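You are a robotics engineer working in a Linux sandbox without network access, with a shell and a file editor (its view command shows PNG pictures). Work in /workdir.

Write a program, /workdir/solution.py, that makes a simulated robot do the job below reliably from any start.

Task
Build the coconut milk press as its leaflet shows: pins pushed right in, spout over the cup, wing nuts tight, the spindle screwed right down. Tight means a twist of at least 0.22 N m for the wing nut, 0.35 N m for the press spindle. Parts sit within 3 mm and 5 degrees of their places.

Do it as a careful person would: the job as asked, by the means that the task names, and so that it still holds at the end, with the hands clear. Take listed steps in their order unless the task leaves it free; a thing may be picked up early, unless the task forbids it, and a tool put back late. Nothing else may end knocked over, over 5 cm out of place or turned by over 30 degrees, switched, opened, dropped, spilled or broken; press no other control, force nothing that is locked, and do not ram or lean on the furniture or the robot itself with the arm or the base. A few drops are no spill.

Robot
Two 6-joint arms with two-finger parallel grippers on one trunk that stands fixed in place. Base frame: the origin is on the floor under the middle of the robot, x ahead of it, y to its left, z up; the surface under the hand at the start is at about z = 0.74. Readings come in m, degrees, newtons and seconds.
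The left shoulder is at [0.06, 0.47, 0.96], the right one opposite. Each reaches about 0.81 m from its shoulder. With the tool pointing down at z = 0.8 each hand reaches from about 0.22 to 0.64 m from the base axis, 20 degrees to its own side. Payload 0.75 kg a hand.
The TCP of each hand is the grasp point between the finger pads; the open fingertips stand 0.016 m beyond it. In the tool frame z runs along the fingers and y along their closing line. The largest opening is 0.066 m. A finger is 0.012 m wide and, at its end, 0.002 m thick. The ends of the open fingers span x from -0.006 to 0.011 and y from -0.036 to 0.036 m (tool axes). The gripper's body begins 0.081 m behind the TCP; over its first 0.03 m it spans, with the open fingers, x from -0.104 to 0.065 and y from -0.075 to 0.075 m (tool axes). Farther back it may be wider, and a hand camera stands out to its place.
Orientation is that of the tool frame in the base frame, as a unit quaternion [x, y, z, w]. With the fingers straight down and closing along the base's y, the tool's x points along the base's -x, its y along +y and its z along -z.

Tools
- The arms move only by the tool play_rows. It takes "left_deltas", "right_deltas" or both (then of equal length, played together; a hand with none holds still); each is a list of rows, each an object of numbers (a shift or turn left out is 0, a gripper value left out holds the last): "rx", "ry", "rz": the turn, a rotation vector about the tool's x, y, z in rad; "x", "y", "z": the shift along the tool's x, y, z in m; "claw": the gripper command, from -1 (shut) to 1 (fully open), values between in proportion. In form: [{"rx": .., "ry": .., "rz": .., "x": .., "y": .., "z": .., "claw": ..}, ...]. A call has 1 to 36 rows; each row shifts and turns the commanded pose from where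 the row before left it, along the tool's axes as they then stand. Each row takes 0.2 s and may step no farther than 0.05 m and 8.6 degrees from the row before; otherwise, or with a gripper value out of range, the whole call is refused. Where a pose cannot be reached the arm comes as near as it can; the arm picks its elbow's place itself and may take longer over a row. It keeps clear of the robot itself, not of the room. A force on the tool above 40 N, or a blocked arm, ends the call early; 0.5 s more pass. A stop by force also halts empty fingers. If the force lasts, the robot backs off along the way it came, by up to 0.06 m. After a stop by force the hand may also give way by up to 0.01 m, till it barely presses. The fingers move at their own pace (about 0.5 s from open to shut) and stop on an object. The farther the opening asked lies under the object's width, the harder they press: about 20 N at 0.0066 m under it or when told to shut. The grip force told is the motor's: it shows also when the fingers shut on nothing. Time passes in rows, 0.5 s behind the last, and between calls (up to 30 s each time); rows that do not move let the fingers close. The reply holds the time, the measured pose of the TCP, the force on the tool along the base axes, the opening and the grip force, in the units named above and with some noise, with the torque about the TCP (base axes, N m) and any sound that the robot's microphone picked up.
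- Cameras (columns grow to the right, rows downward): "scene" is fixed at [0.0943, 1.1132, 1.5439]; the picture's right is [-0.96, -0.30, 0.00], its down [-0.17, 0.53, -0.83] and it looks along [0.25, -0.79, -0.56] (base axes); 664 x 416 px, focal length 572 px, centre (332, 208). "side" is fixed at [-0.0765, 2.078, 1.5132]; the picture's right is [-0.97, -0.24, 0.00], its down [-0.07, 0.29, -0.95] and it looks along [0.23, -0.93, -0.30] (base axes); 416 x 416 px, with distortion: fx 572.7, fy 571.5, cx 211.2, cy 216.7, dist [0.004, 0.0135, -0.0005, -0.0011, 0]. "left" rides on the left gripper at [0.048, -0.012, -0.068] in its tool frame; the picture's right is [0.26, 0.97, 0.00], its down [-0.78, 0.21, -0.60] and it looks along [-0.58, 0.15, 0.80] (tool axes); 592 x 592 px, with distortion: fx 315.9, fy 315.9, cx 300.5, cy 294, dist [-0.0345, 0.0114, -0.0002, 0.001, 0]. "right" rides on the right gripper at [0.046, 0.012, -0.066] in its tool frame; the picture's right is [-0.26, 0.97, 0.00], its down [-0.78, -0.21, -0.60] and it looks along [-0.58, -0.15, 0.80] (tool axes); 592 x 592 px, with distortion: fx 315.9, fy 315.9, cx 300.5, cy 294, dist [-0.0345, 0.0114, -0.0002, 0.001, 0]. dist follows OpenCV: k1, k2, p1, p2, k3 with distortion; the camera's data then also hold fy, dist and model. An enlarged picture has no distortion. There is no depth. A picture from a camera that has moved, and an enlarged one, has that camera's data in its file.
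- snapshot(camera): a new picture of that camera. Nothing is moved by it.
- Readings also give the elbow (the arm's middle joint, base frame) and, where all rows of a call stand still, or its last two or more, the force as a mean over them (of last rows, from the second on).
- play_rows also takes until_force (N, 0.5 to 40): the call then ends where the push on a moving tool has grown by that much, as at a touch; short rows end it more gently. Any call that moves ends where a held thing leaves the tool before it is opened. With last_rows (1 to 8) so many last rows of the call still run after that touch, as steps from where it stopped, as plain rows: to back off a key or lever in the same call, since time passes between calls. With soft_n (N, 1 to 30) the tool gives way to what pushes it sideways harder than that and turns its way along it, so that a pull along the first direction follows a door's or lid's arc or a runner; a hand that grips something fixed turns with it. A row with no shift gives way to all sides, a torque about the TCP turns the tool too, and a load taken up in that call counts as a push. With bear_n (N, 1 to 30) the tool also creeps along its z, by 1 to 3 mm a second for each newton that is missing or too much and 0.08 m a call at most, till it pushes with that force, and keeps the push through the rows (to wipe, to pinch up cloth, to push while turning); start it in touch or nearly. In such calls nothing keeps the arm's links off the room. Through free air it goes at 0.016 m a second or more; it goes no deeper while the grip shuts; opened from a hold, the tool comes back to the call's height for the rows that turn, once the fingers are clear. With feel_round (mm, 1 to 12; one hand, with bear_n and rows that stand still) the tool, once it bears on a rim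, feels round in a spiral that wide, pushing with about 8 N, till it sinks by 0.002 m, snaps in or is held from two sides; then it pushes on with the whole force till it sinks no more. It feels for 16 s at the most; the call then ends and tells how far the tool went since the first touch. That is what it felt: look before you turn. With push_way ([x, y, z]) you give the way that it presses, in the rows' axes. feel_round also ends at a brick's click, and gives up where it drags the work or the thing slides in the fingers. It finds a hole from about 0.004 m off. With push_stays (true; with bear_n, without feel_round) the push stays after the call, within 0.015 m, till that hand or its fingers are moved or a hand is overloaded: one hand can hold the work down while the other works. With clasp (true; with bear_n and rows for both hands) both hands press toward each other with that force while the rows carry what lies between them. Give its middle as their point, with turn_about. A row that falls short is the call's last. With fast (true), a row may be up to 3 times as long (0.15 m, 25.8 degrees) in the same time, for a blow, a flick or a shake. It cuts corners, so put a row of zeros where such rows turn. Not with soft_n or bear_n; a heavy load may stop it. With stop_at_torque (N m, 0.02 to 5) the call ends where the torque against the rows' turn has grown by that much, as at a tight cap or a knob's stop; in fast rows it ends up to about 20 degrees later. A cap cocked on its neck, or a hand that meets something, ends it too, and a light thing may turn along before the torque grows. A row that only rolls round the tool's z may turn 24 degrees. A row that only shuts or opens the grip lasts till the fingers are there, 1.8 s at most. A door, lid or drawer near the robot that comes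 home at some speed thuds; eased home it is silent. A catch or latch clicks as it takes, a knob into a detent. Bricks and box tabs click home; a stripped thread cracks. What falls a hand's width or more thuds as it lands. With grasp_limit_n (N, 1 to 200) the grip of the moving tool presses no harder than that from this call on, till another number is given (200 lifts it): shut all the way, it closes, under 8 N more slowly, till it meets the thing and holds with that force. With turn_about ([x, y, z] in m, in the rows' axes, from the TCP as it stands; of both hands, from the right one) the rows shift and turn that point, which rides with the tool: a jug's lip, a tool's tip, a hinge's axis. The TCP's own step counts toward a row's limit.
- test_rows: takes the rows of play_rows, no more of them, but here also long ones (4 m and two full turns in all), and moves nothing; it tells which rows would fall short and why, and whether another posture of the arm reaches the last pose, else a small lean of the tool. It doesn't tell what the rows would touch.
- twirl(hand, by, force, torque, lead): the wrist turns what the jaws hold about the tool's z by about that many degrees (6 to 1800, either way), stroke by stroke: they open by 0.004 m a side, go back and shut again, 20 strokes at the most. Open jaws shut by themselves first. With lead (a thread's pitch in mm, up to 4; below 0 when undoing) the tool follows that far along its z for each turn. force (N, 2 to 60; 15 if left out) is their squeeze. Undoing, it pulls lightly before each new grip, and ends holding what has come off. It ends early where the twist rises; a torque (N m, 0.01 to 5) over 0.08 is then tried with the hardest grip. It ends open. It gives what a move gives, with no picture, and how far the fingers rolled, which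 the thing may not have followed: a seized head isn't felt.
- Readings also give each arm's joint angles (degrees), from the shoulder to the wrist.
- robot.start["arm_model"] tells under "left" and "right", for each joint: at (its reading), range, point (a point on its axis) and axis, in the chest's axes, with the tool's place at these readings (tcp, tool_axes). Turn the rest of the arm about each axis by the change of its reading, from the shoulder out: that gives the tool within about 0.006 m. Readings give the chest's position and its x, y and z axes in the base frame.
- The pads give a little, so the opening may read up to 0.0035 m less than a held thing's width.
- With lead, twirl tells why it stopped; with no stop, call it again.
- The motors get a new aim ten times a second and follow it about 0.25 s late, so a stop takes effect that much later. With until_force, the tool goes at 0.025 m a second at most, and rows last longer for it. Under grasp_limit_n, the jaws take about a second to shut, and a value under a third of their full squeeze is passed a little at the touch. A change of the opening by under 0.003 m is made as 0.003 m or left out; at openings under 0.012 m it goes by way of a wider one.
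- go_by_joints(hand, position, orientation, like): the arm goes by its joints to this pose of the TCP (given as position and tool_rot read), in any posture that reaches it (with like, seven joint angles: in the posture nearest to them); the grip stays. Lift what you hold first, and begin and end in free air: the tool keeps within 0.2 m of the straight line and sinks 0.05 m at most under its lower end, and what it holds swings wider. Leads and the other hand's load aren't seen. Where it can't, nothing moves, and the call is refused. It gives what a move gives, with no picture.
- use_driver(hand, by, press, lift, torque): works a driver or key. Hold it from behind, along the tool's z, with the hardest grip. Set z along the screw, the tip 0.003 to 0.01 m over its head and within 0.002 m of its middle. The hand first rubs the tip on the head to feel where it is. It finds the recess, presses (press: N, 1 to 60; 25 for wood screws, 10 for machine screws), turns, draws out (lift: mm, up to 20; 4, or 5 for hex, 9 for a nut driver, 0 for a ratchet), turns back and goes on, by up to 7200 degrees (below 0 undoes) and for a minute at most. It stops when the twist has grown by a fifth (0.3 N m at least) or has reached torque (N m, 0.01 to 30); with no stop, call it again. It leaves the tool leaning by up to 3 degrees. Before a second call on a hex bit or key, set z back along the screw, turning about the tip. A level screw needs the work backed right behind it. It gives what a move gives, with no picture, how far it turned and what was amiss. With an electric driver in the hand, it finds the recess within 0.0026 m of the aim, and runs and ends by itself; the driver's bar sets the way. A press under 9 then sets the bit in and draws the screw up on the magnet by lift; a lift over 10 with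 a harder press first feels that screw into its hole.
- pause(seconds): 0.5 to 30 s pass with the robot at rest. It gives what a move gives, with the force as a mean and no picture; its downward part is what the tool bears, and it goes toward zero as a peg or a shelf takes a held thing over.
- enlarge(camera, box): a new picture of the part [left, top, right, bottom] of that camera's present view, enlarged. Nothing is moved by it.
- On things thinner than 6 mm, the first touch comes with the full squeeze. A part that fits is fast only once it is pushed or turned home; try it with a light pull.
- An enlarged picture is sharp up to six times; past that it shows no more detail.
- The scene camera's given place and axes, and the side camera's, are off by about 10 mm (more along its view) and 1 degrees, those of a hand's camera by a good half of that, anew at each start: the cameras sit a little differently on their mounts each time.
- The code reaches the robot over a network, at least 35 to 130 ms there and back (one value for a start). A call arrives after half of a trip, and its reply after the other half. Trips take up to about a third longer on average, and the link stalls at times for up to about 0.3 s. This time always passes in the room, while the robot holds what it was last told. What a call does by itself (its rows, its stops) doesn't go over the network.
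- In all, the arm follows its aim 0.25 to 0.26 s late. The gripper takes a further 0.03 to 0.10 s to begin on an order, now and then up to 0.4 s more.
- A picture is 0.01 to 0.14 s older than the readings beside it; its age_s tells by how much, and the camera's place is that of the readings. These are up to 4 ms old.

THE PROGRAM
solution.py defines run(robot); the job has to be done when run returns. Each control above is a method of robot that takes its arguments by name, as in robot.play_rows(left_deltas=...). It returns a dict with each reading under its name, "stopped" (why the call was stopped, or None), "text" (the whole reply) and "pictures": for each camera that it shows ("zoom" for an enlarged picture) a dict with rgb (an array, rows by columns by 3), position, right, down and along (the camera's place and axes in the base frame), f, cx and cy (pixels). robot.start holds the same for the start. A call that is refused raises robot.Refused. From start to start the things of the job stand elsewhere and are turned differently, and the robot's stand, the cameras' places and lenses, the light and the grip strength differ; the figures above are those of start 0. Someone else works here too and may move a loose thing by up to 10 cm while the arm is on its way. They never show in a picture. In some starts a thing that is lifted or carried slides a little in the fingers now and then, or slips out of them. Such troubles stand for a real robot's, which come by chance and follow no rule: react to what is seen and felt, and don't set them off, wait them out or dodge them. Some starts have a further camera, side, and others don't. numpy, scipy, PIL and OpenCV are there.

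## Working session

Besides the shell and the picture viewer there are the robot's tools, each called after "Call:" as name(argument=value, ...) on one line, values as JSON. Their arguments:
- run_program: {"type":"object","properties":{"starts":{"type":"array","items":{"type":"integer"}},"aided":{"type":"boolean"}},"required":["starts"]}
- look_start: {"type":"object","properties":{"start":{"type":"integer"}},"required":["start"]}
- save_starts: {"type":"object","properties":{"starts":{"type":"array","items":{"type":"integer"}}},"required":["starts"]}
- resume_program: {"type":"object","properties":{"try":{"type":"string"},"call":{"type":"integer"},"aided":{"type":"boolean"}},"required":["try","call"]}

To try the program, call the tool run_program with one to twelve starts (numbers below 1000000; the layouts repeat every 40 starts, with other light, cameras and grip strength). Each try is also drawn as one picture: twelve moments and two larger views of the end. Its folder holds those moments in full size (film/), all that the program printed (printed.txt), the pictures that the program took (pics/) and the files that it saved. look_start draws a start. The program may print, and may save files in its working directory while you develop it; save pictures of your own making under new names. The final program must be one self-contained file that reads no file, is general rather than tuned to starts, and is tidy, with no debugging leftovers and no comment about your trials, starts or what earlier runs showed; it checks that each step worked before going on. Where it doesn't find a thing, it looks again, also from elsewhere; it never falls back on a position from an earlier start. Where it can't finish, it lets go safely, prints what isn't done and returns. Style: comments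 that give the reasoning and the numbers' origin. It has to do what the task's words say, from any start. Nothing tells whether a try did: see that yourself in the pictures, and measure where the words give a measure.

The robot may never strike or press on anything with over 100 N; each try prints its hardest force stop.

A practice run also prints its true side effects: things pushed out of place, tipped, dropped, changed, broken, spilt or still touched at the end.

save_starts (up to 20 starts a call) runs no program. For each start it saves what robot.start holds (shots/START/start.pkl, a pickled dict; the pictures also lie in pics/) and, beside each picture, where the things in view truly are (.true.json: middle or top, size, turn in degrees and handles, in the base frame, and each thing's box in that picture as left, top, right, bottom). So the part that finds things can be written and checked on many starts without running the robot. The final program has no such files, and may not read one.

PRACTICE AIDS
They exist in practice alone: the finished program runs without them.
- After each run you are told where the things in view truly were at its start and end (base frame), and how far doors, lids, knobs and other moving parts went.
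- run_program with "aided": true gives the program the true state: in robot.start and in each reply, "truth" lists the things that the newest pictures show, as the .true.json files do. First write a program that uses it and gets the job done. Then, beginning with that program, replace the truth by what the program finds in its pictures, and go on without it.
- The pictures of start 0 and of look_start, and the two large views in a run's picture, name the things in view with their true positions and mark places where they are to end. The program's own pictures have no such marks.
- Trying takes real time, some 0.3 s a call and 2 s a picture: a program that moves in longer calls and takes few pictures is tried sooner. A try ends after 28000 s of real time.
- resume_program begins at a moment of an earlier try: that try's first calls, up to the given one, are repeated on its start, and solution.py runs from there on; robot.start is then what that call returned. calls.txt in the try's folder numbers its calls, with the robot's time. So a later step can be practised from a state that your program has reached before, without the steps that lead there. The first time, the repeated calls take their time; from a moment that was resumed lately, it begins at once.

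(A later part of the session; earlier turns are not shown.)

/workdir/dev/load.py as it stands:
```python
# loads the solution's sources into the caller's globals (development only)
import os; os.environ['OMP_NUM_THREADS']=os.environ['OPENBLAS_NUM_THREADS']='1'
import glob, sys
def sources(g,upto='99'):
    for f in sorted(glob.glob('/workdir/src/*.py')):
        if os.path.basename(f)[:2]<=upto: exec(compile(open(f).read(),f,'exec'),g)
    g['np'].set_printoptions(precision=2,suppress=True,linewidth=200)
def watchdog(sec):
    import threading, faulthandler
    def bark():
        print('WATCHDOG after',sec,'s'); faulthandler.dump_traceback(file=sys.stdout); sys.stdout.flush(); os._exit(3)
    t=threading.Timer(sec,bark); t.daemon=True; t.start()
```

```bash
cd /workdir; cat src/75_hands.py
```

```text
# ---------------------------------------------------------------- taking, fitting and leaving parts

class Hands:
    def __init__(self, rig, eyes, finder):
        self.rig, self.eyes, self.finder = rig, eyes, finder

    def reach(self, arm, T, back):
        """Bring the tool to the pose T by way of a point so far behind it."""
        self.rig.travel(arm, arm.posture(moved(T, back)))
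        arm.line(T)

    def close_on(self, plan):
        """Put the fingers round a part, after a last look at it, and shut them."""
        arm, bite, thing, kind = plan.arm, plan.bite, plan.source.thing, plan.source.thing.kind
        thing.T, arm.tried = plan.start, (kind, bite)
        if arm.width < WIDEST - 3 * MM:
            arm.grip(WIDEST)
        self.rig.travel(arm, arm.posture(thing.T @ bite.G @ shift(z=-HOVER)))
        view = self.eyes.look(arm, thing.middle, thing.shape.size + 0.02)
        if thing.anchor is None and kind is not BASE:
            fit = self.finder.close_fit(view, kind, thing.T, self.eyes.blinds(thing))
        else:
            fit = locate(view, thing.shape, [Fit(thing.T, spread(3, 1.5))], self.eyes.blinds(thing), tries=80)
        self.eyes.drawn.append((view, thing.shape, inv(view.C) @ fit.T))
        off = change(thing.T, fit.T, bite.centre)
        print('   v%d hover %.2f' % (view.n, fit.merit), off / np.repeat([MM, DEG], 3))
        if fit.merit < LIKELY - 0.05:
            raise Lost(thing)
        thing.T = fit.T
        if norm(off[:3]) > 0.012 or norm(off[3:]) > 15 * DEG:
            raise Trouble(f"the {thing.name} lies otherwise than it seemed")
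        G = thing.T @ bite.G
        if bite.opening * MM < WIDEST - 3 * MM:
            arm.grip(bite.opening * MM)
        arm.line(G @ shift(z=-0.022))
        arm.settle(G @ shift(z=-0.022), within=1.2 * MM, slack=G[:3, 2], tries=4)
        arm.line(G, step=0.008)
        arm.settle(G, within=1.2 * MM, tries=2)
        if norm(change(arm.T, G)[:3]) > 5 * MM:
            raise Trouble(f"the fingers don't get round the {thing.name}")
        arm.grip(0, grasp_limit_n=kind.squeeze)
        print('   width %.1f of %.1f' % (arm.width / MM, bite.width), change(arm.T, G) / np.repeat([MM, DEG], 3))
        if not -5 < arm.width / MM - bite.width < 3.5:
            raise Trouble(f"the fingers shut to {arm.width / MM:.0f} mm on the {thing.name}")

    def take(self, plan):
        """Pick a part up, and see how it sits in the hand."""
        arm, thing, out = plan.arm, plan.source.thing, plan.source.out
        self.close_on(plan)
        # The fingers have drawn the part to their middle.
        centre = carry(inv(arm.T) @ thing.T, plan.bite.centre)
        thing.anchor, thing.local, thing.seat = arm, shift(y=-centre[1]) @ inv(arm.T) @ thing.T, None
        arm.held, arm.bite = thing, plan.bite
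        if out.any():
            arm.line(moved(arm.T, out), step=0.01)
            self.check_hold(arm)

    def grip_doubt(self, arm, size=1.0):
        """A held part shifts along the pads, and above all swings about the closing line."""
        pivot = lever(arm.held.middle - carry(arm.T, np.array([PAD_X, 0, TIP - 4]) * MM))
        return pivot @ turned(spread(np.array([1.5, 0.7, 1.5]) * size, np.array([2, 4, 2]) * size), arm.T) @ pivot.T

    def check_hold(self, arm):
        """Measure how a part sits in the hand. If it has slid down a long way, its upright edges still
        fit where it was; so any fit that isn't very good has to beat those farther down."""
        thing, eyes = arm.held, self.eyes
        size, clarity, blinds = thing.shape.size, thing.kind.clarity, eyes.blinds(thing)
        for own in (True, False):
            view = eyes.look(arm, thing.middle, 1.3 * size) if own else eyes.watch(
                [self.rig.other(arm)], thing.middle, size + 0.03, 0.3, 30, [thing])
            fit = locate(view, thing.shape, [Fit(thing.T, self.grip_doubt(arm, 1 if own else 2))], blinds, tries=60)
            if fit.merit < (SURE + 0.03) * clarity:
                priors = [Fit(moved(thing.T, -drop * Z), self.grip_doubt(arm, wide))
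                          for drop in np.arange(0, min(size, 0.075), 0.008) for wide in (2.5, 7)]
                other = locate(view, thing.shape, priors, blinds, tries=50)
                fit = other if other.merit > fit.merit + 0.04 and other.share > 0.6 * fit.share else fit
            eyes.drawn.append((view, thing.shape, inv(view.C) @ fit.T))
            print('   v%d hold %.2f share %.2f' % (view.n, fit.merit / clarity, fit.share), change(thing.T, fit.T, thing.shape.middle) / np.repeat([MM, DEG], 3))
            if fit.merit > LIKELY * clarity:
                thing.T = fit.T
                return
        raise Trouble(f"the {thing.name} doesn't show in the hand")

    def leave(self, arm, anchor=None):
        """Let go of a part where it is, and draw the hand back."""
        thing = arm.held
        arm.relax()
        thing.attach(anchor)
        arm.held = arm.tried = None
        arm.grip(arm.bite.opening * MM)
        arm.line(arm.T @ shift(z=-HOVER), step=0.012)

    def put_down(self, arm, T):
        """Set the held part down at the pose T. The last 3 mm make sure that it stands."""
        self.rig.travel(arm, arm.posture(moved(T, 0.03 * Z) @ inv(arm.held.local)))
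        with contextlib.suppress(Trouble):  # it has to be put down all the same
            self.check_hold(arm)
        tool = T @ inv(arm.held.local)
        self.reach(arm, moved(tool, 0.008 * Z), 0.014 * Z)
        arm.settle(moved(tool, 0.008 * Z), within=1.5 * MM, tries=3)
        arm.line(moved(tool, -0.003 * Z), step=0.003)
        self.leave(arm)

    def gauge(self, arm, point, seat, thing, doubt):
        """A Gauge for a part and its seat's guides, which have some play on the base."""
        doubts = {self.finder.base: spread(2.5, 0.5)}
        for guide in reversed(seat.guides):
            doubts.setdefault(guide, spread(*guide.kind.play))
        if seat.kind is NUT:  # the stud has only 0.7 mm of play in the crosshead's hole
            post, crosshead = seat.guides
            post.attach(crosshead)
            hole = lever(post.middle - carry(post.T, (SHOULDER_Z + 16) * MM * Z))
            doubts[post] = hole @ spread((0.5, 0.5, 0.3), (0.8, 0.8, 1.5)) @ hole.T
        return Gauge(self.eyes, arm, point, {**doubts, thing: doubt}, [*seat.guides, thing])

    def line_up(self, arm, seat, guide, point, radius):
        """Measure a held part against the guide that it is to meet at a point."""
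        thing = arm.held
        gauge = self.gauge(arm, point, seat, thing, self.grip_doubt(arm))
        gauge.take(self.eyes.look(arm, (point + thing.middle) / 2, max(seat.radius, 0.7 * thing.shape.size)))
        doubt = gauge.narrow(thing, guide, seat.inward, radius, 0.35 * MM, [self.rig.other(arm)])
        print('   lined up, doubt %.2f' % (doubt / MM), change(thing.T, seat.place() @ seat.variant(thing.T), seat.tip) / np.repeat([MM, DEG], 3))
        if gauge.scores[thing] < 0.45:
            raise Trouble(f"the {thing.name} doesn't show in the hand")
        if doubt > 1.2 * MM:
            raise Lost(self.finder.base)

    @contextlib.contextmanager
    def base_held_down(self, worker, end):
        """A pin takes about as much force as slides the base. So while one arm works its way to the
        pose 'end', the other presses on the plate with 20 N, which about doubles its friction."""
        rig, base, arm = self.rig, self.finder.base, self.rig.other(worker)
        spots = carry(base.T, np.array([(x, y, PLATE) for x, y in itertools.product((50, -95), (-85, -55, 55, 85))]) * MM)
        leans = [-Z] + [level(a) * np.sin(lean) - Z * np.cos(lean) for lean in (20 * DEG, 35 * DEG) for a in np.arange(12) * np.pi / 6]
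        T = np.array([frame(z, level(a), p) for p in spots for z in leans for a in np.arange(8) * np.pi / 4]) @ shift(-PAD_X * MM, 0, -TIP * MM)
        q = arm.posture(moved(T, 0.02 * Z))
        cost = strain(q) + 0.1 * np.nan_to_num(np.abs(q - arm.q)).sum(1) + T[:, 2, 2]
        busy = worker.balls(np.array([worker.q, worker.posture(end)])).reshape(-1, 4)
        busy = busy[busy[:, 3] > 5 * MM]
        for i in np.argsort(cost)[:np.isfinite(cost).sum()]:
            balls = arm.balls(q[i], 0)
            if ((cdist(balls[:, :3], busy[:, :3]) - busy[:, 3]).min(1) - balls[:, 3]).min() > 0.035 and rig.room(balls) > 0.012 and rig.room(
                    arm.balls(arm.posture(moved(T[i], 0.008 * Z)), 0)) > 0.004 and rig.route(arm, q[i]) is not None:
                break
        else:
            print('   no brace')
            yield
            return
        print('   brace', carry(inv(base.T), T[i, :3, 3]) / MM, T[i, :3, 2])
        tip = np.array([PAD_X, 0, TIP]) * MM
        arm.grip(0, grasp_limit_n=200)
        rig.travel(arm, q[i], make_way=False)
        try:
            arm.line(moved(T[i], -2 * MM * Z), step=4 * MM)
            arm.press([arm.T] * 5, [-Z * force for force in (4, 8, 12, 16, 20)], tip)
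            print('   braced', change(T[i], arm.T, tip) / np.repeat([MM, DEG], 3), arm.force)
            yield
        finally:
            worker.relax()
            arm.relax()
            arm.line(moved(arm.T, 0.025 * Z))

    def hook(self, arm, seat, variant):
        """The posts lean in their sockets by up to 3 mm at the top, each its own way. So the crosshead
        goes onto one stud first, tilted, and draws that along till the other hole is over its stud.
        If it lands on a stud's top it swivels in the fingers, which the hand's camera shows."""
        thing = arm.held
        posts = sorted(seat.guides, key=lambda post: -norm(post.middle - self.rig.other(arm).shoulder))
        holes = [POST_Y * MM * Y * np.sign(carry(inv(seat.place() @ variant), post.middle)[1]) for post in posts]

        def top(i):
            return carry(posts[i].T, STUD_TOP * MM * Z)

        def over(i, heights, aside=0 * Z):
            """The tool's pose with hole i over its stud, and both holes so many mm above the studs' tops."""
            T = seat.place() @ variant @ turn(X, (heights[0] - heights[1]) * MM / (2 * holes[0][1]))
            return moved(T, top(i) + heights[i] * MM * Z + aside - carry(T, holes[i])) @ inv(thing.local)

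        missed = None
        for _ in range(9):
            heights = np.array([(carry(thing.T, holes[i]) - top(i))[2] / MM for i in (0, 1)])
            print('   hook', heights, 'studs apart %.1f' % (norm(top(0) - top(1)) / MM))
            if heights.max() < -3.5:
                return True
            i = int(heights[0] < -3.5)
            ready, near, down = np.array([[(7, 22), (2.5, 19), (-7, 10)], [(-7, 5), (-7, 2.5), (-8, -7)]][i])
            if missed == i:
                # Friction drags the post along to the end of its play; so the circles are wider than that.
                arm.trace([over(i, heights + (down - heights) * t, (3 + 3 * t) * MM * level(4 * np.pi * t))
                           for t in np.linspace(0, 1, 18)] + [over(i, down)] * 2)
                missed = None
            else:
                arm.line(over(i, ready), step=5 * MM)
                self.line_up(arm, seat, posts[i], top(i), 0.055)
                arm.line(over(i, near), step=5 * MM)
                arm.settle(over(i, near), carry(thing.local, holes[i]), slack=Z, tries=8 - 3 * i)
                arm.line(over(i, down), step=1.5 * MM)
                missed = i
            self.check_hold(arm)
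        return False

    def insert(self, arm, seat, goal):
        """Push the held part into its seat. Tells whether it has gone in; a pin, at least half way."""
        thing, way = arm.held, seat.inward
        tip, across = carry(thing.local, seat.tip), frame(way, goal[:3, 1])[:3, :2].T

        def tool(short, aside=np.zeros(2)):
            return moved(goal, aside @ across - short * way) @ inv(thing.local)

        if seat.short(thing) > seat.depth:
            arm.line(tool(seat.depth + 2.5 * MM), about=tip)
            arm.settle(tool(seat.depth + 2.5 * MM), tip, slack=way)
            arm.line(tool(max(seat.depth - 7 * MM, -2 * MM)), step=2.5 * MM)
        # A pin is a push fit: at the end it gets a little more force than it slid with.
        force, firm, aside, stalls, on_rim = 0.0, 10.0 * (seat.kind is PIN), np.zeros(2), 0, False
        short = min(seat.short(thing) + 3 * MM, seat.depth)
        for _ in range(40):
            before, short = short, seat.short(thing)
            off = across @ change(thing.T, goal, seat.tip)[:3]
            print('      F %.0f short %.1f' % (force, short / MM), off / MM, arm.force)
            inside, moving = short < max(seat.depth - 4.5 * MM, 1.5 * MM), before - short > 0.8 * MM
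            if inside and on_rim:  # it may only have given way in the fingers
                self.check_hold(arm)
                if not seat.entered(thing, MM):
                    return False
                tip = carry(thing.local, seat.tip)
            on_rim = not inside and force > 0
            home = short < (2 * MM if force >= 3 and not moving else 1.2 * MM)
            if stalls == 2 or home and force >= firm:
                break
            if inside and moving and not force and not firm and short > 2 * MM:
                arm.line(tool(-2 * MM), step=4 * MM)
                continue
            if firm and short > 2.5 * MM:
                firm = min(force + 2.5, seat.force)
            if not moving or not force or home:
                most = seat.force if inside else min(seat.force, 11)  # on a rim, more would only shove the base
                stalls += force >= most
                force = min(force + 1 + seat.force / 15, most)
            # On the rim it is steered back to the middle; a wriggle helps it over chamfers and friction.
            aside = aside * 0.5 if inside else np.clip(aside + 0.6 * off, -2.5 * MM, 2.5 * MM)
            radius = (seat.wriggle if force > 2 else MM) + stalls * MM
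            circle = [] if moving or home else [radius * level(a)[:2] for a in np.arange(6) * np.pi / 3]
            poses = [tool(short - 2 * MM, aside + step) for step in (*circle, 0, 0)]
            arm.press(poses, [force * way] * len(poses), tip)
        return short < (seat.depth / 2 if seat.kind is PIN else 2.5 * MM)

    def start_thread(self, arm, seat, goal):
        """Turn a nut or the spindle a little under a light push. Once its thread has caught, it
        doesn't follow the hand up."""
        tip = carry(arm.held.local, seat.tip)
        poses = [around(goal, goal[:3, 3], -Z * a) @ inv(arm.held.local) for a in np.linspace(0, TWIST, 13)]
        arm.press(poses, [-3 * Z] * len(poses), tip)
        low = arm.T
        arm.trace([moved(low, up * MM * Z) for up in (3, 6, 9)])
        rise = change(low, arm.T, tip)[2]
        print('   thread: short %.1f rise %.1f' % ((carry(low, tip) - goal[:3, 3])[2] / MM, rise / MM), arm.force)
        if rise < 4 * MM:
            arm.trace([low])
        return rise < 4 * MM

    def fit(self, arm, seat, end):
        """Bring the held part to its seat, where it is to have about the pose 'end', and put it in.
        A pin or a thread that has been started goes on from where it is."""
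        thing, variant = arm.held, seat.variant(end)

        def before():
            return moved(seat.place() @ variant, -seat.inward * (seat.depth + 0.008)) @ inv(thing.local)

        def started():
            return seat.entered(thing, 12 * MM * (seat.kind is PIN))

        def withdraw():
            if seat.short(thing) < seat.depth + 3 * MM:
                arm.line(moved(arm.T, seat.inward * (seat.short(thing) - seat.depth - 0.008)), step=5 * MM)

        if not started():
            self.reach(arm, before(), -0.006 * seat.inward)
        for _ in range(3):
            self.check_hold(arm)
            if not started():
                withdraw()
                arm.line(before(), step=5 * MM, about=carry(thing.local, seat.tip))
            if seat.kind is not CROSSHEAD:
                mouth = carry(thing.T, seat.tip) + (seat.short(thing) - seat.depth) / 2 * seat.inward
                self.line_up(arm, seat, seat.guides[0], mouth, seat.radius)
            elif not self.hook(arm, seat, variant):
                break
            goal = seat.place() @ variant
            with self.base_held_down(arm, goal @ inv(thing.local)) if seat.kind is PIN else contextlib.nullcontext():
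                try:
                    home = self.insert(arm, seat, goal)
                    if seat.travel:
                        home = seat.entered(thing, 0) and self.start_thread(arm, seat, goal)
                    if home:
                        return
                    withdraw()
                except Trouble:
                    if (arm.adrift or seat.kind is PIN) and seat.entered(thing, 3 * MM):  # it sticks: better to take it anew
                        self.leave(arm, self.finder.base)
                    raise
        withdraw()
        raise Trouble(f"the {thing.name} doesn't go into its place")

    def back_off(self, arm):
        """After a mishap, get the hand into free air: upward with a part, else back along the fingers."""
        if self.rig.room(arm.balls()) < 0.015:
            arm.relax()
            if not arm.held:
                arm.grip(arm.width + 0.012)
            arm.line(moved(arm.T, 0.03 * Z) if arm.held else arm.T @ shift(z=-0.035), step=0.008)

    def inspect(self, thing, seat):
        """Look at a part in its seat. Gives how far it is off, as a shift (mm) and a turn (degrees)."""
        for doubt in (spread(1.5, 1.5), spread(7, 8)):
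            gauge = self.gauge(None, thing.middle, seat, thing, doubt)
            gauge.narrow(thing, seat.guides[-1], 0 * Z, max(seat.radius, thing.shape.size + 0.01), 0.6 * MM, self.rig.arms)
            off = change(seat.place() @ shift(z=-seat.travel) @ seat.variant(thing.T), thing.T, thing.shape.middle)
            if len(seat.turns) > 2:  # it may be turned any way about its own axis
                off[3:] = cross(seat.place()[:3, 2], thing.T[:3, 2])
            print('   inspect', thing.name, 'score %.2f' % gauge.scores[thing], off / np.repeat([MM, DEG], 3))
            if gauge.scores[thing] > LIKELY - 0.05:
                return norm(off[:3]) / MM, norm(off[3:]) / DEG
        raise Lost(thing)
```

```bash
cd /workdir; cat src/90_job.py; cat src/50_rig.py
```

```text
# ---------------------------------------------------------------- the job

# The leaflet's steps in their order; before them the base is brought within reach.
STEPS = ("cup", "left post", "right post", "left pin", "right pin", "pan", "basket", "plunger", "crosshead",
         "left nut", "right nut", "spindle")
PATIENCE = 3 * 3600  # s of real time; well short of the 28000 s at which a run is cut off


class Stuck(Exception):
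    """The job can't be finished."""


class Job:
    def __init__(self, robot):
        self.rig = Rig(robot)
        self.eyes = Eyes(self.rig)
        self.finder = Finder(self.rig, self.eyes)
        self.planner = Planner(self.rig)
        self.hands = Hands(self.rig, self.eyes, self.finder)
        self.done = []
        self.deadline = time.monotonic() + PATIENCE

    def part(self, name):
        """The part that sits in the seat of this name."""
        return next((t for t in self.rig.things if t.seat == name), None)

    def seat(self, name):
        """The leaflet's places, each told from the parts that are there before it."""
        base, side = self.finder.base, 1 if name.startswith("left") else -1
        post = self.part(name.split()[0] + " post")

        def on(thing, x, y, z, turned_by=np.eye(4)):
            return lambda: thing.T @ shift(x * MM, y * MM, z * MM) @ turned_by

        if name == "cup":
            return Seat(name, CUP, on(base, CUP_X, 0, PLATE), [base], 4)
        if name.endswith("post"):
            return Seat(name, POST, on(base, 0, side * POST_Y, PLATE), [base], SOCKET_TOP - PLATE)
        if name.endswith("pin"):
            return Seat(name, PIN, on(base, -SOCKET_X, side * POST_Y, PIN_Z, ALONG_X), [base], 31.2, 24, (0, 0, 31.2), Z, 0.04, force=25)
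        if name == "pan":
            return Seat(name, PAN, on(base, 0, 0, RECESS_Z), [base], 8.7, radius=0.09)
        if name == "basket":
            return Seat(name, BASKET, on(self.part("pan"), 0, 0, PAN_FLOOR), [self.part("pan")], 6.5, radius=0.07)
        if name == "plunger":
            return Seat(name, PLUNGER, on(self.part("basket"), 0, 0, 0), [self.part("basket")], 65, radius=0.06)
        if name == "crosshead":
            posts = [self.part("left post"), self.part("right post")]

            def across():
                left, right = (carry(p.T, (SHOULDER_Z + 20) * MM * Z) for p in posts)
                return frame(base.T[:3, 2], left - right, (left + right) / 2) @ shift(z=-20 * MM)

            return Seat(name, CROSSHEAD, across, posts, STUD_TOP - SHOULDER_Z, radius=0.105, wriggle=3.5)
        crosshead = self.part("crosshead")
        # A nut slides 3.5 mm onto its stud before the thread begins, the spindle 27 mm into its boss.
        if name.endswith("nut"):
            return Seat(name, NUT, on(post, 0, 0, STUD_TOP - 3.5), [post, crosshead], 3.5, 24, radius=0.035, wriggle=2.5, travel=8.5)
        return Seat(name, SPINDLE, on(crosshead, 0, 0, -1), [crosshead], 27, 24, travel=13.4)

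    def put_aside(self, arm, T):
        """Put the held part down at the pose T, and see how it has come to lie."""
        thing = arm.held
        self.hands.put_down(arm, T)
        self.rig.things.remove(thing)
        try:
            fit = self.finder.close_up(thing.kind, thing.T)
        finally:
            self.rig.things.append(thing)
        print('   put down %.2f' % fit.merit, change(thing.T, fit.T) / np.repeat([MM, DEG], 3))
        if fit.merit < LIKELY:
            raise Lost(thing)
        thing.T = fit.T

    def tow(self):
        tower = Tower(self.rig, self.hands, self.planner)
        for _ in range(7):
            if arm := self.holder():
                self.put_aside(arm, self.planner.aside(arm))
            arm, bite, poses, near = tower.choose()
            print('tow', tower.awkwardness(self.finder.base.T), arm and (arm.name, bite.centre, poses[-1][:2, 3], tower.awkwardness(poses[-1]), [t.name for t in near]))
            if not arm:
                return
            if near:
                plan = tower.clearing(near[0], poses)
                if not plan.arm:
                    tower.fixed.append(near[0])
                    continue
                self.hands.take(plan)
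                self.put_aside(plan.arm, plan.end)
            else:
                tower.pull(arm, bite, poses)
                self.finder.relocate(arm)

    def holder(self):
        return next((arm for arm in self.rig.arms if arm.held), None)

    def fetch(self, seat):
        """Get a part for a seat into a hand that can put it in. Gives the arm and the part's pose there."""
        planner = self.planner
        for _ in range(4):
            if arm := self.holder():
                end = planner.onward(arm, planner.target(arm.held, seat)) if arm.held.kind is seat.kind else None
                if end is not None and not arm.bite.rough and arm.bite.penalty < 1.5:
                    return arm, end
                self.put_aside(arm, planner.aside(arm))
            if all(t.seat for t in self.finder.found(seat.kind)):
                self.finder.find([seat.kind])
            loose = [t for t in self.finder.found(seat.kind) if not t.seat]
            if not loose:
                raise Stuck(f"no loose {seat.kind.name} is to be seen")
            # One that went in only part of the way comes first.
            out = -seat.inward * (seat.depth + 0.014) * (seat.kind not in (PIN, *THREADS))
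            again = [planner.move(Spot(self.rig, t, t.T @ t.kind.symmetries, out), planner.target(t, seat)) for t in loose if t.anchor]
            t0 = time.time()
            plan, final = (again[0], True) if again and again[0].arm else planner.toward(seat, loose)
            print(seat.name, 'plan %.2f' % plan.cost, final, plan.arm and (plan.arm.name, plan.bite.centre / MM, plan.bite.width, round(angle(plan.start[:3, :3] @ plan.bite.G[:3, 2], -Z) / DEG), round(angle(plan.end[:3, :3] @ plan.bite.G[:3, 2], -Z) / DEG), plan.end[:3, 3]), '%.1fs' % (time.time() - t0))
            if not plan.arm:  # perhaps it lies otherwise than it seemed
                raise Lost(loose[0])
            self.hands.take(plan)
            if final:
                return plan.arm, plan.end
            plan.arm.held.detours += 1
            self.put_aside(plan.arm, plan.end)
        raise Trouble(f"the {seat.kind.name} doesn't come to lie within reach")

    def sits(self, name):
        """Whether a part is within the job's 3 mm and 5 degrees of its place; a pin has to be right in."""
        thing, seat = self.part(name), self.seat(name)
        off, turned_by = self.hands.inspect(thing, seat)
        return off < 2.8 and turned_by < 4.5 and (thing.kind is not PIN or seat.short(thing) < 1.3 * MM)

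    def square_up(self):
        """Each measurement leaves some of the arm's error in the things. So start from how they must
        be: the base flat on the table, and the parts that guide others in the middle of their play."""
        base = self.finder.base
        base.T = pose(rot(heading(base.T[:3, 0]) * Z), (*base.T[:2, 3], TABLE))
        for name in self.done:
            thing, seat = self.part(name), self.seat(name)
            thing.attach(base)
            if thing.kind in (POST, PAN, BASKET, CROSSHEAD):
                thing.T = seat.place() @ seat.variant(thing.T)

    def step(self, name):
        self.square_up()
        seat = self.seat(name)
        if not self.part(name):
            arm, end = self.fetch(seat)
            thing = arm.held
            self.hands.fit(arm, seat, end)
            thing.seat = name
            self.hands.leave(arm, self.finder.base)
        thing = self.part(name)
        tight = not seat.travel or Fork(self.hands, thing, seat).drive()
        if not (tight and (self.sits(name) or self.sits(name))):  # a second look, before it is taken again
            if not (seat.travel and seat.entered(thing, seat.depth + 3 * MM)):  # well on its thread, it is just driven again
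                thing.seat = None
            raise Trouble(f"the {thing.name} doesn't sit right")
        self.done.append(name)

    def recover(self, trouble):
        """Get the hands free, and find out where things are now."""
        lost = [trouble.thing] if isinstance(trouble, Lost) else []
        for arm in self.rig.arms:
            if arm.held and arm.width < 0.8 * MM:  # the fingers have shut on nothing
                lost.append(arm.held)
                arm.held.attach(None)
                arm.held = None
            elif arm.tried:  # next time, holds unlike this one come first
                for bite in arm.tried[0].bites:
                    bite.penalty += (0.3 if lost else 0.8) * (norm(change(bite.G, arm.tried[1].G)[3:]) < 25 * DEG)
            arm.tried = arm.held and arm.tried
            self.hands.back_off(arm)
        for thing in lost:
            self.finder.find_again(thing)
        if arm := self.holder():
            try:
                self.hands.check_hold(arm)
            except Trouble:
                self.put_aside(arm, self.planner.aside(arm))

    def insist(self, action, *arguments, tries=9):
        """Try something till it works, recovering after each mishap."""
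        trouble = None
        for _ in range(tries):
            if time.monotonic() > self.deadline:
                raise Stuck("time is up")
            try:
                if trouble:
                    self.recover(trouble)
                return action(*arguments)
            except (Trouble, ValueError) as caught:  # a picture with too little in it can upset a fit
                trouble = caught
                print('!!', __import__('traceback').format_exc(limit=-3) if not isinstance(caught, Trouble) else '')
                print(f"Trouble: {trouble}.")
        raise Stuck(trouble)

    def build(self):
        self.insist(self.finder.survey, tries=3)
        with contextlib.suppress(Stuck):  # the arms may reach the base where it is, if awkwardly
            self.insist(self.tow, tries=4)
        for name in STEPS:
            self.insist(self.step, name)

    def clear_hands(self):
        """Put down what is still held, and take both arms out of the way."""
        for arm in self.rig.arms:
            with contextlib.suppress(Trouble):
                self.hands.back_off(arm)
                if arm.held:
                    self.hands.put_down(arm, self.planner.aside(arm))
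            with contextlib.suppress(Trouble):
                self.rig.park(arm)


def finish(job):
    try:
        job.build()
    except Stuck as reason:
        print(f"Giving up: {reason}.")
    finally:
        job.clear_hands()
    undone = [name for name in STEPS if name not in job.done]
    print(f"Not done: {', '.join(undone)}." if undone else "The press is built.")


def run(robot):
    finish(Job(robot))


# ---------------------------------------------------------------- both arms in the room

MARGIN = 0.025  # room kept on the way; the arm cuts corners by less than that


class Rig:
    """Both arms, the things that they know of, and safe ways between those."""

    def __init__(self, robot):
        self.robot = robot
        self.arms = [Arm(self, name) for name in HANDS]
        self.things = [obstacle("robot's platform", -500, 175, -800, 800, 0, 840)]

    def call(self, method, **arguments):
        try:
            reply = getattr(self.robot, method)(**arguments)
        except self.robot.Refused as refusal:
            raise Trouble(f"{method} was refused: {refusal}") from None
        if method != "enlarge":
            for arm in self.arms:
                arm.read(reply)
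        return reply

    def other(self, arm):
        return self.arms[arm is self.arms[0]]

    def standing(self, skip=()):
        return [t for t in self.things if t not in skip and t.anchor not in self.arms]

    def top(self, points, inset=0.0):
        """Height of the level top under each point: the table's, a board's or the base plate's."""
        points = np.asarray(points)
        heights = np.full(points.shape[:-1], TABLE)
        for thing in self.things:
            if thing.kind in TOPS:
                low, high, height = TOPS[thing.kind]
                local = carry(inv(thing.T), points)[..., :2]
                heights[((local > low + inset) & (local < high - inset)).all(-1)] = TABLE + height
        return heights

    def room(self, balls, skip=(), arm=None):
        """The least gap, 40 mm at most, that each set of balls leaves to the table, to the standing
        things and, if an arm is named, to that arm."""
        centres, radii = balls[..., :3].reshape(-1, 3), balls[..., 3].ravel()
        gap = np.minimum(centres[:, 2] - TABLE, radii + 0.04)
        for thing in self.standing(skip):
            T = thing.T
            corners = carry(T, thing.shape.corners)
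            near = np.flatnonzero(centres[:, 2] - gap < corners[:, 2].max())
            outside = np.maximum(corners.min(0) - centres[near], centres[near] - corners.max(0)).max(1)
            near = near[outside < gap[near]]
            if len(near):
                gap[near] = np.minimum(gap[near], thing.shape.gap((centres[near] - T[:3, 3]) @ T[:3, :3]))
        if arm:
            others = arm.balls()
            others = others[others[:, 3] > 0.008]
            others = np.vstack([others, [*arm.T[:3, 3], 0.02 + arm.width / 2]])
            # The robot keeps its arms farther apart than they need to be.
            gap = np.minimum(gap, (cdist(centres, others[:, :3]) - others[:, 3]).min(1) - 0.015)
        return (gap - radii).reshape(balls.shape[:-1]).min(-1)

    def way_out(self, arm, q):
        """Readings along a straight way from a cramped posture into the open: the way with most room."""
        T = arm.chain(q).T
        ways = [Z, -T[:3, 2], unit(Z - T[:3, 2])] + [unit(level(a) + up * Z) for a in np.arange(12) * np.pi / 6 for up in (0.1, 1)]
        far = np.arange(0, 0.2, 0.008)
        paths = arm.posture([[moved(T, way * f) for f in far] for way in ways])
        reached = np.isfinite(strain(paths)) & (np.abs(paths - q).max(-1) < 90 * DEG)
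        room = np.where(reached, self.room(arm.balls(np.nan_to_num(paths)), arm=self.other(arm)), -1)
        worth = np.minimum.accumulate(room + 0.003 * (far < 0.01), 1) + 0.5 * np.minimum(room, MARGIN) - 0.02 * far
        way, steps = np.unravel_index(worth.argmax(), worth.shape)
        return paths[way, :steps + 1]

    def route(self, arm, goal, margin=MARGIN, start=None):
        """Corners of a way, straight in the joints, on which the arm keeps a margin."""
        start, other = arm.q if start is None else start, self.other(arm)
        ends = arm.chain(np.array([start, goal])).T[:, :3, 3]
        end_room = self.room(arm.balls(np.array([start, goal])), arm=other)
        if end_room[1] < 0:
            return None

        def raised(q):
            """Fifteen stops near a posture: above it, nearer the shoulder, and back along the tool."""
            T = arm.chain(q).T
            inward = unit((arm.shoulder - T[:3, 3]) * [1, 1, 0])
            ways = [up * Z + back * inward for up in (0.04, 0.09, 0.15, 0.24) for back in (0, 0.05, 0.12)]
            return arm.posture([moved(T, way) for way in ways + [-back * T[:3, 2] for back in (0.04, 0.08, 0.13)]])

        stops = np.vstack([start, goal, raised(start), raised(goal), raised((start + goal) / 2), self.rest(arm)])
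        good = np.flatnonzero(np.isfinite(strain(stops[2:]))) + 2
        firsts, lasts = good[good < 17], good[(good >= 17) & (good < 32)]
        ways = [(0, 1)] + [(0, i, 1) for i in good] + [(0, i, j, 1) for i in good for j in good if i < 17 <= j or j < 32 <= i and j >= 17]
        ways += [(0, i, len(stops) - 1, j, 1) for i in firsts for j in lasts]

        @functools.cache
        def length(i, j):
            return np.abs((stops[i] - stops[j]) * [0.5, 0.5, 0.4, 0.2, 0.2, 0.12]).sum() + 0.05

        @functools.cache
        def free(i, j):
            path = np.linspace(stops[i], stops[j], int(length(i, j) / 0.025) + 2)
            far = norm(arm.chain(path).T[:, None, :3, 3] - ends, axis=2)
            # The margin tapers off toward ends that lie nearer than that to something.
            need = np.minimum(margin, (end_room - 2 * MM + 0.15 * far).min(1))
            return np.isfinite(strain(path[1:-1])[far[1:-1, 0] > 0.05]).all() and (self.room(arm.balls(path), arm=other) >= need).all()

        for way in sorted(ways, key=lambda way: sum(map(length, way, way[1:]))):
            if all(map(free, way, way[1:])):
                return stops[list(way)]
        return None

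    def rest(self, arm):
        """The posture in which an arm is out of the other's way: high up on its own side."""
        return arm.posture(frame(-Z + 0.3 * X, Y, (0.33, 0.47 * arm.side, 1.1)))

    def travel(self, arm, goal, make_way=True):
        if arm.adrift:
            arm.take_aim()
        corners, step, first, last = self.route(arm, goal), 0.035, [], []
        if corners is None and make_way:
            self.park(self.other(arm))
            corners = self.route(arm, goal)
        if corners is None and self.room(arm.balls(goal), arm=self.other(arm)) > 0:
            first, last = self.way_out(arm, arm.q), self.way_out(arm, goal)[::-1]
            corners = self.route(arm, last[0], start=first[-1])
            if corners is None:  # slower, it cuts corners less
                corners, step = self.route(arm, last[0], MARGIN / 3, first[-1]), 0.012
        if corners is None:
            raise Trouble(f"the {arm.name} arm has no free way")
        if len(first) > 1:
            arm.run(first, step=0.008)
        arm.run(*(np.linspace(a, b, 30) for a, b in zip(corners, corners[1:])), step=step)
        if len(last) > 1:
            arm.settle(arm.chain(last[0]).T, within=2 * MM, tries=2)
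            arm.run(last, step=0.008)

    def park(self, arm):
        if np.abs(arm.q - self.rest(arm)).max() > 5 * DEG:
            self.travel(arm, self.rest(arm), make_way=False)
```

```bash
cd /workdir; grep -n "checkpoint\|Trouble" runs/037_start30/log.txt | cut -c1-200; n=$(grep -n "checkpoint rightpost" runs/037_start30/log.txt | cut -d: -f1); sed -n "$n,+75p" runs/037_start30/log.txt | grep -v "^      v\|^ *v[0-9]" | cut -c1-190
```

```text
40:== checkpoint survey call 76 t 207
87:== checkpoint tow call 158 t 339
111:== checkpoint cup call 193 t 397
149:== checkpoint leftpost call 239 t 473
187:== checkpoint rightpost call 289 t 569
192:Trouble: the pin lies otherwise than it seemed.
253:Trouble: a move is out of the left arm's reach.
261:Trouble: the fingers don't get round the pin.
272:Trouble: the right arm stopped: stopped in row 7 (right hand): the force on the tool passed its limit at 40 N (the readings are from after the stop) (hand on the other arm); the commanded pose is 
276:Trouble: the left arm stopped: stopped in row 7 (right hand): the force on the tool passed its limit at 42 N (the readings are from after the stop) (hand on the other arm); the commanded pose is n
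279:Trouble: go_by_joints was refused: it found no way there; nothing moved.
282:Trouble: go_by_joints was refused: it found no way there; nothing moved.
285:Trouble: go_by_joints was refused: it found no way there; nothing moved.
288:Trouble: go_by_joints was refused: it found no way there; nothing moved.
292:== checkpoint end call 466 t 1061
== checkpoint rightpost call 289 t 569
## left pin
left pin plan 1.95 False ('right', array([  0.,   0., -13.]), 14.3, 27, 0, array([ 0.29, -0.03,  0.76])) 52.1s
!! 
Trouble: the pin lies otherwise than it seemed.
left pin plan 2.44 False ('right', array([  0.,   0., -13.]), 14.3, 1, 0, array([ 0.31, -0.02,  0.76])) 27.5s
   width 13.5 of 14.3 [-0.48  0.4   0.48 -0.    0.05  0.1 ]
   put down 0.85 [-0.83  0.88 -0.67 -0.85  0.69  0.87]
left pin plan 1.87 True ('left', array([  0.,   0., -13.]), 14.3, 19, 48, array([0.37, 0.12, 0.77])) 1.0s
   width 13.5 of 14.3 [-1.89 -0.04 -1.4  -0.17  0.1  -0.1 ]
     doubt 0.80 [-0.44  0.67  0.6 ]
     doubt 0.27 [-0.18 -0.64  0.75]
   lined up, doubt 0.27 [42.18  1.94  0.33 -0.09  0.16  0.29]
   brace [-95.12 -57.24  28.29] [ 0.17  0.3  -0.94]
   braced [ 2.23 -0.01  2.1   0.15 -0.03 -0.24] [ 1.5  0.8 21.3]
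      F 0 short 31.2 [-3.5 -0.3] [-6.4  4.1  3.3]
      F 3 short 31.3 [-1.7  -0.22] [-1.8 -1.6 -0.4]
      F 5 short 31.1 [-1.35 -0.39] [-6.  -1.   1.6]
      F 8 short 30.9 [-1.1  -0.47] [-9.4 -0.1  0. ]
      F 11 short 30.9 [-0.85 -0.83] [-13.5  -0.1   1.6]
      F 11 short 30.8 [-0.67 -0.51] [-12.9  -0.1   2.6]
      F 11 short 30.7 [-0.45 -0.82] [-14.5   0.4   0.7]
      F 11 short 25.3 [ 3.63 -0.86] [-12.1   1.6   2.7]
     doubt 0.85 [-0.64  0.52  0.56]
     doubt 1.05 [ 0.04 -0.61  0.79]
     doubt 0.41 [ 0.04  0.64 -0.77]
   lined up, doubt 0.32 [26.71 -0.26  0.13 -0.43 -4.34  3.57]
   brace [-92.24 -87.7   27.99] [ 0.  0. -1.]
   braced [ 0.38 -0.03  0.64  0.04 -0.09  0.08] [-1.7 -1.  26.1]
      F 0 short 26.7 [ 0.05 -0.2 ] [ 8.1 -1.9 -1.4]
      F 3 short 80.8 [-28.08  22.15] [-2.5  1.5  1.9]
      F 5 short 134.6 [-41.12  24.93] [-0.6 -0.3 -0.3]
      F 8 short 140.8 [-41.66  23.94] [ 0.3  0.4 -0.2]
      F 11 short 140.9 [-41.66  23.94] [ 0.  -0.2 -0.5]
      F 11 short 140.8 [-41.58  23.12] [-1.8  2.1  1.1]
      F 11 short 139.5 [-41.16  24.98] [-1.3  1.   0.7]
      F 11 short 138.5 [-42.29  25.23] [-1.   3.   2.9]
      F 11 short 137.3 [-42.33  26.06] [-1.2  2.6  1.4]
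      F 11 short 135.9 [-42.34  26.61] [-0.5  3.2  0.5]
      F 11 short 133.9 [-42.83  27.33] [-0.7  0.6 -1.3]
      F 11 short 133.4 [-42.86  27.72] [-1.   1.5 -0.3]
      F 11 short 131.1 [-41.42  28.8 ] [-1.6 -0.8  1.9]
!! 
Trouble: a move is out of the left arm's reach.
   put down 0.80 [  1.74   3.32  -2.31   5.58  -1.1  -36.76]
left pin plan 2.54 True ('left', array([  0.,   0., -13.]), 14.3, 41, 40, array([0.37, 0.12, 0.77])) 0.5s
!! 
Trouble: the fingers don't get round the pin.
left pin plan 3.37 True ('left', array([  0.,   0., -13.]), 14.3, 40, 40, array([0.37, 0.12, 0.77])) 0.5s
```

```bash
cd /workdir; cat dev/tap.py; head -5 runs/037_start30/calls.txt
```

```text
# development helpers: loads the sources, draws overlays, saves views
import load, pickle, os
load.sources(globals())
def overlay(view,items,scale=1):
    im=np.ascontiguousarray(view.rgb[...,::-1]).copy()
    if scale!=1: im=cv2.resize(im,None,fx=scale,fy=scale,interpolation=cv2.INTER_CUBIC)
    cols=[(0,255,0),(255,0,255),(255,255,0),(0,255,255),(255,0,0),(0,128,255)]
    for k,(shape,T) in enumerate(items):
        for u,v in (Trace(view,shape,T,(),1500).uv+.5)*scale-.5: cv2.circle(im,(int(u*8+4),int(v*8+4)),5,cols[k%6],-1,cv2.LINE_AA,3)
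    return im
def pack(v): return dict(png=cv2.imencode('.png',v.rgb)[1],f=v.f,cx=v.centre[0]+.5,cy=v.centre[1]+.5,C=v.C,blinds=[(('F',[w for w in range(67) if fingers_shape(w) is s][0]) if s not in (BODY,LINK) else ('B' if s is BODY else 'L',0),T,m) for s,T,m in v.blinds])
def unpack(d):
    v=View(dict(d,rgb=cv2.imdecode(d['png'],1)),d['C']); v.blinds=[(fingers_shape(k[1]) if k[0]=='F' else BODY if k[0]=='B' else LINK,T,m) for k,T,m in d['blinds']]; return v
NAMES={'base':'press base','cup':'white milk cup','pan':'drip pan','basket':'press basket','plunger':'press plunger','post':'press post','pin':'locking pin','crosshead':'press crosshead','wing nut':'wing nut','spindle':'press spindle','frame board':'press frame board','basket board':'press basket board','leaflet':'press leaflet'}
class Drawn:
    def __init__(s): s.n,s.items=None,[]
    def append(s,x):
        v,shape,T=x
        if v.n!=s.n: s.n,s.items=v.n,[]
        s.items.append((shape,T)); os.makedirs('ov',exist_ok=True); cv2.imwrite('ov/%03d.jpg'%v.n,overlay(v,[(a,v.C@b) for a,b in s.items]))
class Tap:
    """wraps rig/eyes: counts calls, keeps truth and views"""
    def __init__(s,rig,eyes):
        s.rig,s.eyes,s.truth,s.views,s.calls,s.t0=rig,eyes,{},[],0,time.time(); s.last={}; s.data=[]; s.nv=0; eyes.drawn=Drawn()
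        s.note(rig.robot.start); call,look=rig.call,eyes.look
        def tcall(m,**a):
            s.calls+=1; r=call(m,**a); s.note(r); s.last=r; r.get('stopped') and print('   STOP',s.calls,str(r['stopped'])[:110]); s.data.append((s.calls,m,[(x.aim.copy(),x.q.copy(),x.force,x.moment) for x in rig.arms])); return r
        def tlook(*a,**k):
            v=look(*a,**k); v.n=s.nv; s.nv+=1; os.makedirs('vw',exist_ok=True); pickle.dump(pack(v),open('vw/%03d.pkl'%v.n,'wb')); return v
        rig.call,eyes.look=tcall,tlook
    def note(s,r):
        by={}
        for t in r.get('truth',[]) or []: by.setdefault(t['name'],[]).append(t)
        for n,ts in by.items():
            old=[o for o in s.truth.get(n,[]) if all(norm(np.subtract(o['centre'],t['centre']))>.01 for t in ts)]
            s.truth[n]=(ts+old)[:2 if n in('press post','locking pin','wing nut') else 1]
    def errors(s,only=None):
        out=[]
        for t in s.rig.things:
            if NAMES.get(t.name) in s.truth and (only is None or t.name in(only,'base')):
                d=min((t.middle-x['centre'] for x in s.truth[NAMES[t.name]]),key=norm)*1e3
                out.append('%s %s%s'%(t.name,np.round(d,1).tolist(),' WRONG' if norm(d)>15 else ''))
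        return '; '.join(out)
KINDS={k.name:k for k in (BASE,*FIXTURES,*PARTS)}
def save(job,tap,name):
    rig=job.rig; th=[t for t in rig.things if t.name in KINDS]
    ref=lambda a: None if a is None else ('arm',rig.arms.index(a)) if isinstance(a,Arm) else ('thing',th.index(a))
    d=dict(calls=tap.calls,things=[(t.name,t.local,ref(t.anchor),t.seat) for t in th],
      arms=[{k:v for k,v in vars(a).items() if k not in('rig','held','bite','tried')}|dict(held=th.index(a.held) if a.held else None,bite=vars(a.bite) if getattr(a,'bite',None) else None) for a in rig.arms],
      sightings=[(rig.arms.index(s[0]),*s[1:]) for s in job.eyes.sightings],spell=job.eyes.spell,doubt=job.eyes.doubt,extra=getattr(job,'extra',None),done=job.done)
    pickle.dump(d,open(f'ck_{name}.pkl','wb')); print('== checkpoint',name,'call',tap.calls,'t',int(time.time()-tap.t0))
def restore(robot,path):
    d=pickle.load(open(path,'rb')); start=robot.start
    fake=dict(pictures={h:a['lens'] for h,a in zip(HANDS,d['arms'])})
    for h in HANDS: fake|={h+'_joint angles':[0,20,0,70,0,80,0],h+'_position':np.zeros(3),h+'_contact_force':np.zeros(3),h+'_moment':np.zeros(3),h+'_grip_width':0}
    robot.start=fake; job=Job(robot); robot.start=start; rig=job.rig
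    th=[Thing(KINDS[n],T) for n,T,_,_ in d['things']]
    for t,(_,_,r,seat) in zip(th,d['things']): t.anchor=None if r is None else rig.arms[r[1]] if r[0]=='arm' else th[r[1]]; t.seat=seat
    rig.things+=th; job.finder.base=job.finder.found(BASE)[0]
    for a,v in zip(rig.arms,d['arms']):
        vars(a).update(v); a.held=None if v['held'] is None else th[v['held']]; a.bite=Bite(**{k:x for k,x in v['bite'].items() if k!='rough'}) if v['bite'] else None
    job.eyes.sightings=[(rig.arms[s[0]],*s[1:]) for s in d['sightings']]; job.eyes.spell=d['spell']; job.eyes.doubt=d['doubt']; job.extra=d.get('extra'); job.done=d.get('done') or [n for n in STEPS if job.part(n)]
    return job,d['calls']
def harness(robot,body,ck=None,limit=2500,tail=25):
    import traceback,sys
    load.watchdog(limit); out=sys.stdout; sys.stdout=open('log.txt','w',buffering=1)
    job,calls=restore(robot,ck) if ck else (Job(robot),0)
    tap=Tap(job.rig,job.eyes); tap.calls=calls
    try: body(job,tap)
    except Exception: traceback.print_exc(file=sys.stdout,limit=-4)
    try: pickle.dump(tap.data,open('data.pkl','wb')); save(job,tap,'end')
    except Exception: traceback.print_exc(file=sys.stdout,limit=-4)
    sys.stdout=out; tail and print(''.join(open('log.txt').readlines()[-tail:]))
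def offline(path):
    import mock
    m=mock.Mock(0); job,_=restore(m,path if path[0]=='/' else '/workdir/runs/'+path)
    for a in job.rig.arms: m.q[a.name]=a.q.copy(); m.w[a.name]=a.width
    return job
def worst(rig,balls,skip=(),arm=None):
    r=[(round(float(rig.room(balls,skip=[o for o in rig.things if o is not t]).min()/MM),1),t.name) for t in rig.standing(skip)]
    if arm: r.append((round(float(rig.room(balls,skip=rig.things,arm=arm).min()/MM),1),'arm'))
    return sorted(r)[:3]
def tru(tap,name,near):
    t=min(tap.truth[NAMES[name]],key=lambda x:norm(near-x['centre'])); return {k:v for k,v in t.items() if k not in('box','name','size')}
def measure(job,tap,thing,seat,cam,msg='',move=False):
    g=job.hands.gauge(thing.anchor if isinstance(thing.anchor,Arm) else None,thing.middle,seat,thing,spread(2,(3,3,12)))
    v=job.eyes.watch([cam],thing.middle,.04,.22,30,[thing]) if move else job.eyes.look(cam,thing.middle,thing.shape.size+.015)
    g.take(v); L=inv(job.part('crosshead').T)@thing.T; t=tru(tap,thing.name,thing.middle)
    print('M',msg,'score %.2f'%g.scores[thing],'xyz',L[:3,3]/MM,'tilt %.1f yaw %.0f'%(angle(L[:3,2],Z)/DEG,heading(thing.T[:3,0])/DEG),'| true',t['centre'],t['yaw'],t['tilt'],t['foot_top_z'])

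def view_of(run,n): return unpack(pickle.load(open('/workdir/runs/%s/vw/%03d.pkl'%(run,n),'rb')))
def full(robot,ck=None,limit=5000,upto=None):
    """the whole job (or the rest of it) with a checkpoint after each step"""
    def body(job,tap):
        import resource
        insist=job.insist; job.deadline=time.monotonic()+limit-600
        def tinsist(action,*a,**k):
            name=a[0] if a else action.__name__
            if ck and (name=='survey' or name in job.done or name=='tow' and 'survey' not in ck): return
            print('##',name); insist(action,*a,**k); save(job,tap,name.replace(' ',''))
            if name==upto: raise Stuck('stop here')
        job.insist=tinsist
        finish(job)
        r=resource.getrusage(resource.RUSAGE_SELF); print('== cpu %d s, mem %d MB, robot %s s, wall %d'%(r.ru_utime,r.ru_maxrss/1e3,tap.last.get('time_s'),time.time()-tap.t0))
    harness(robot,body,ck,limit,tail=0)
    print(''.join(l[:200] for l in open('log.txt') if l.startswith(('Trouble','Giving','Not done','The press','== cpu','Traceback','WATCH')) or 'Error' in l))
1 0.8 s play_rows
2 0.8 s enlarge
3 2.2 s play_rows
4 2.3 s enlarge
5 3.2 s go_by_joints
```

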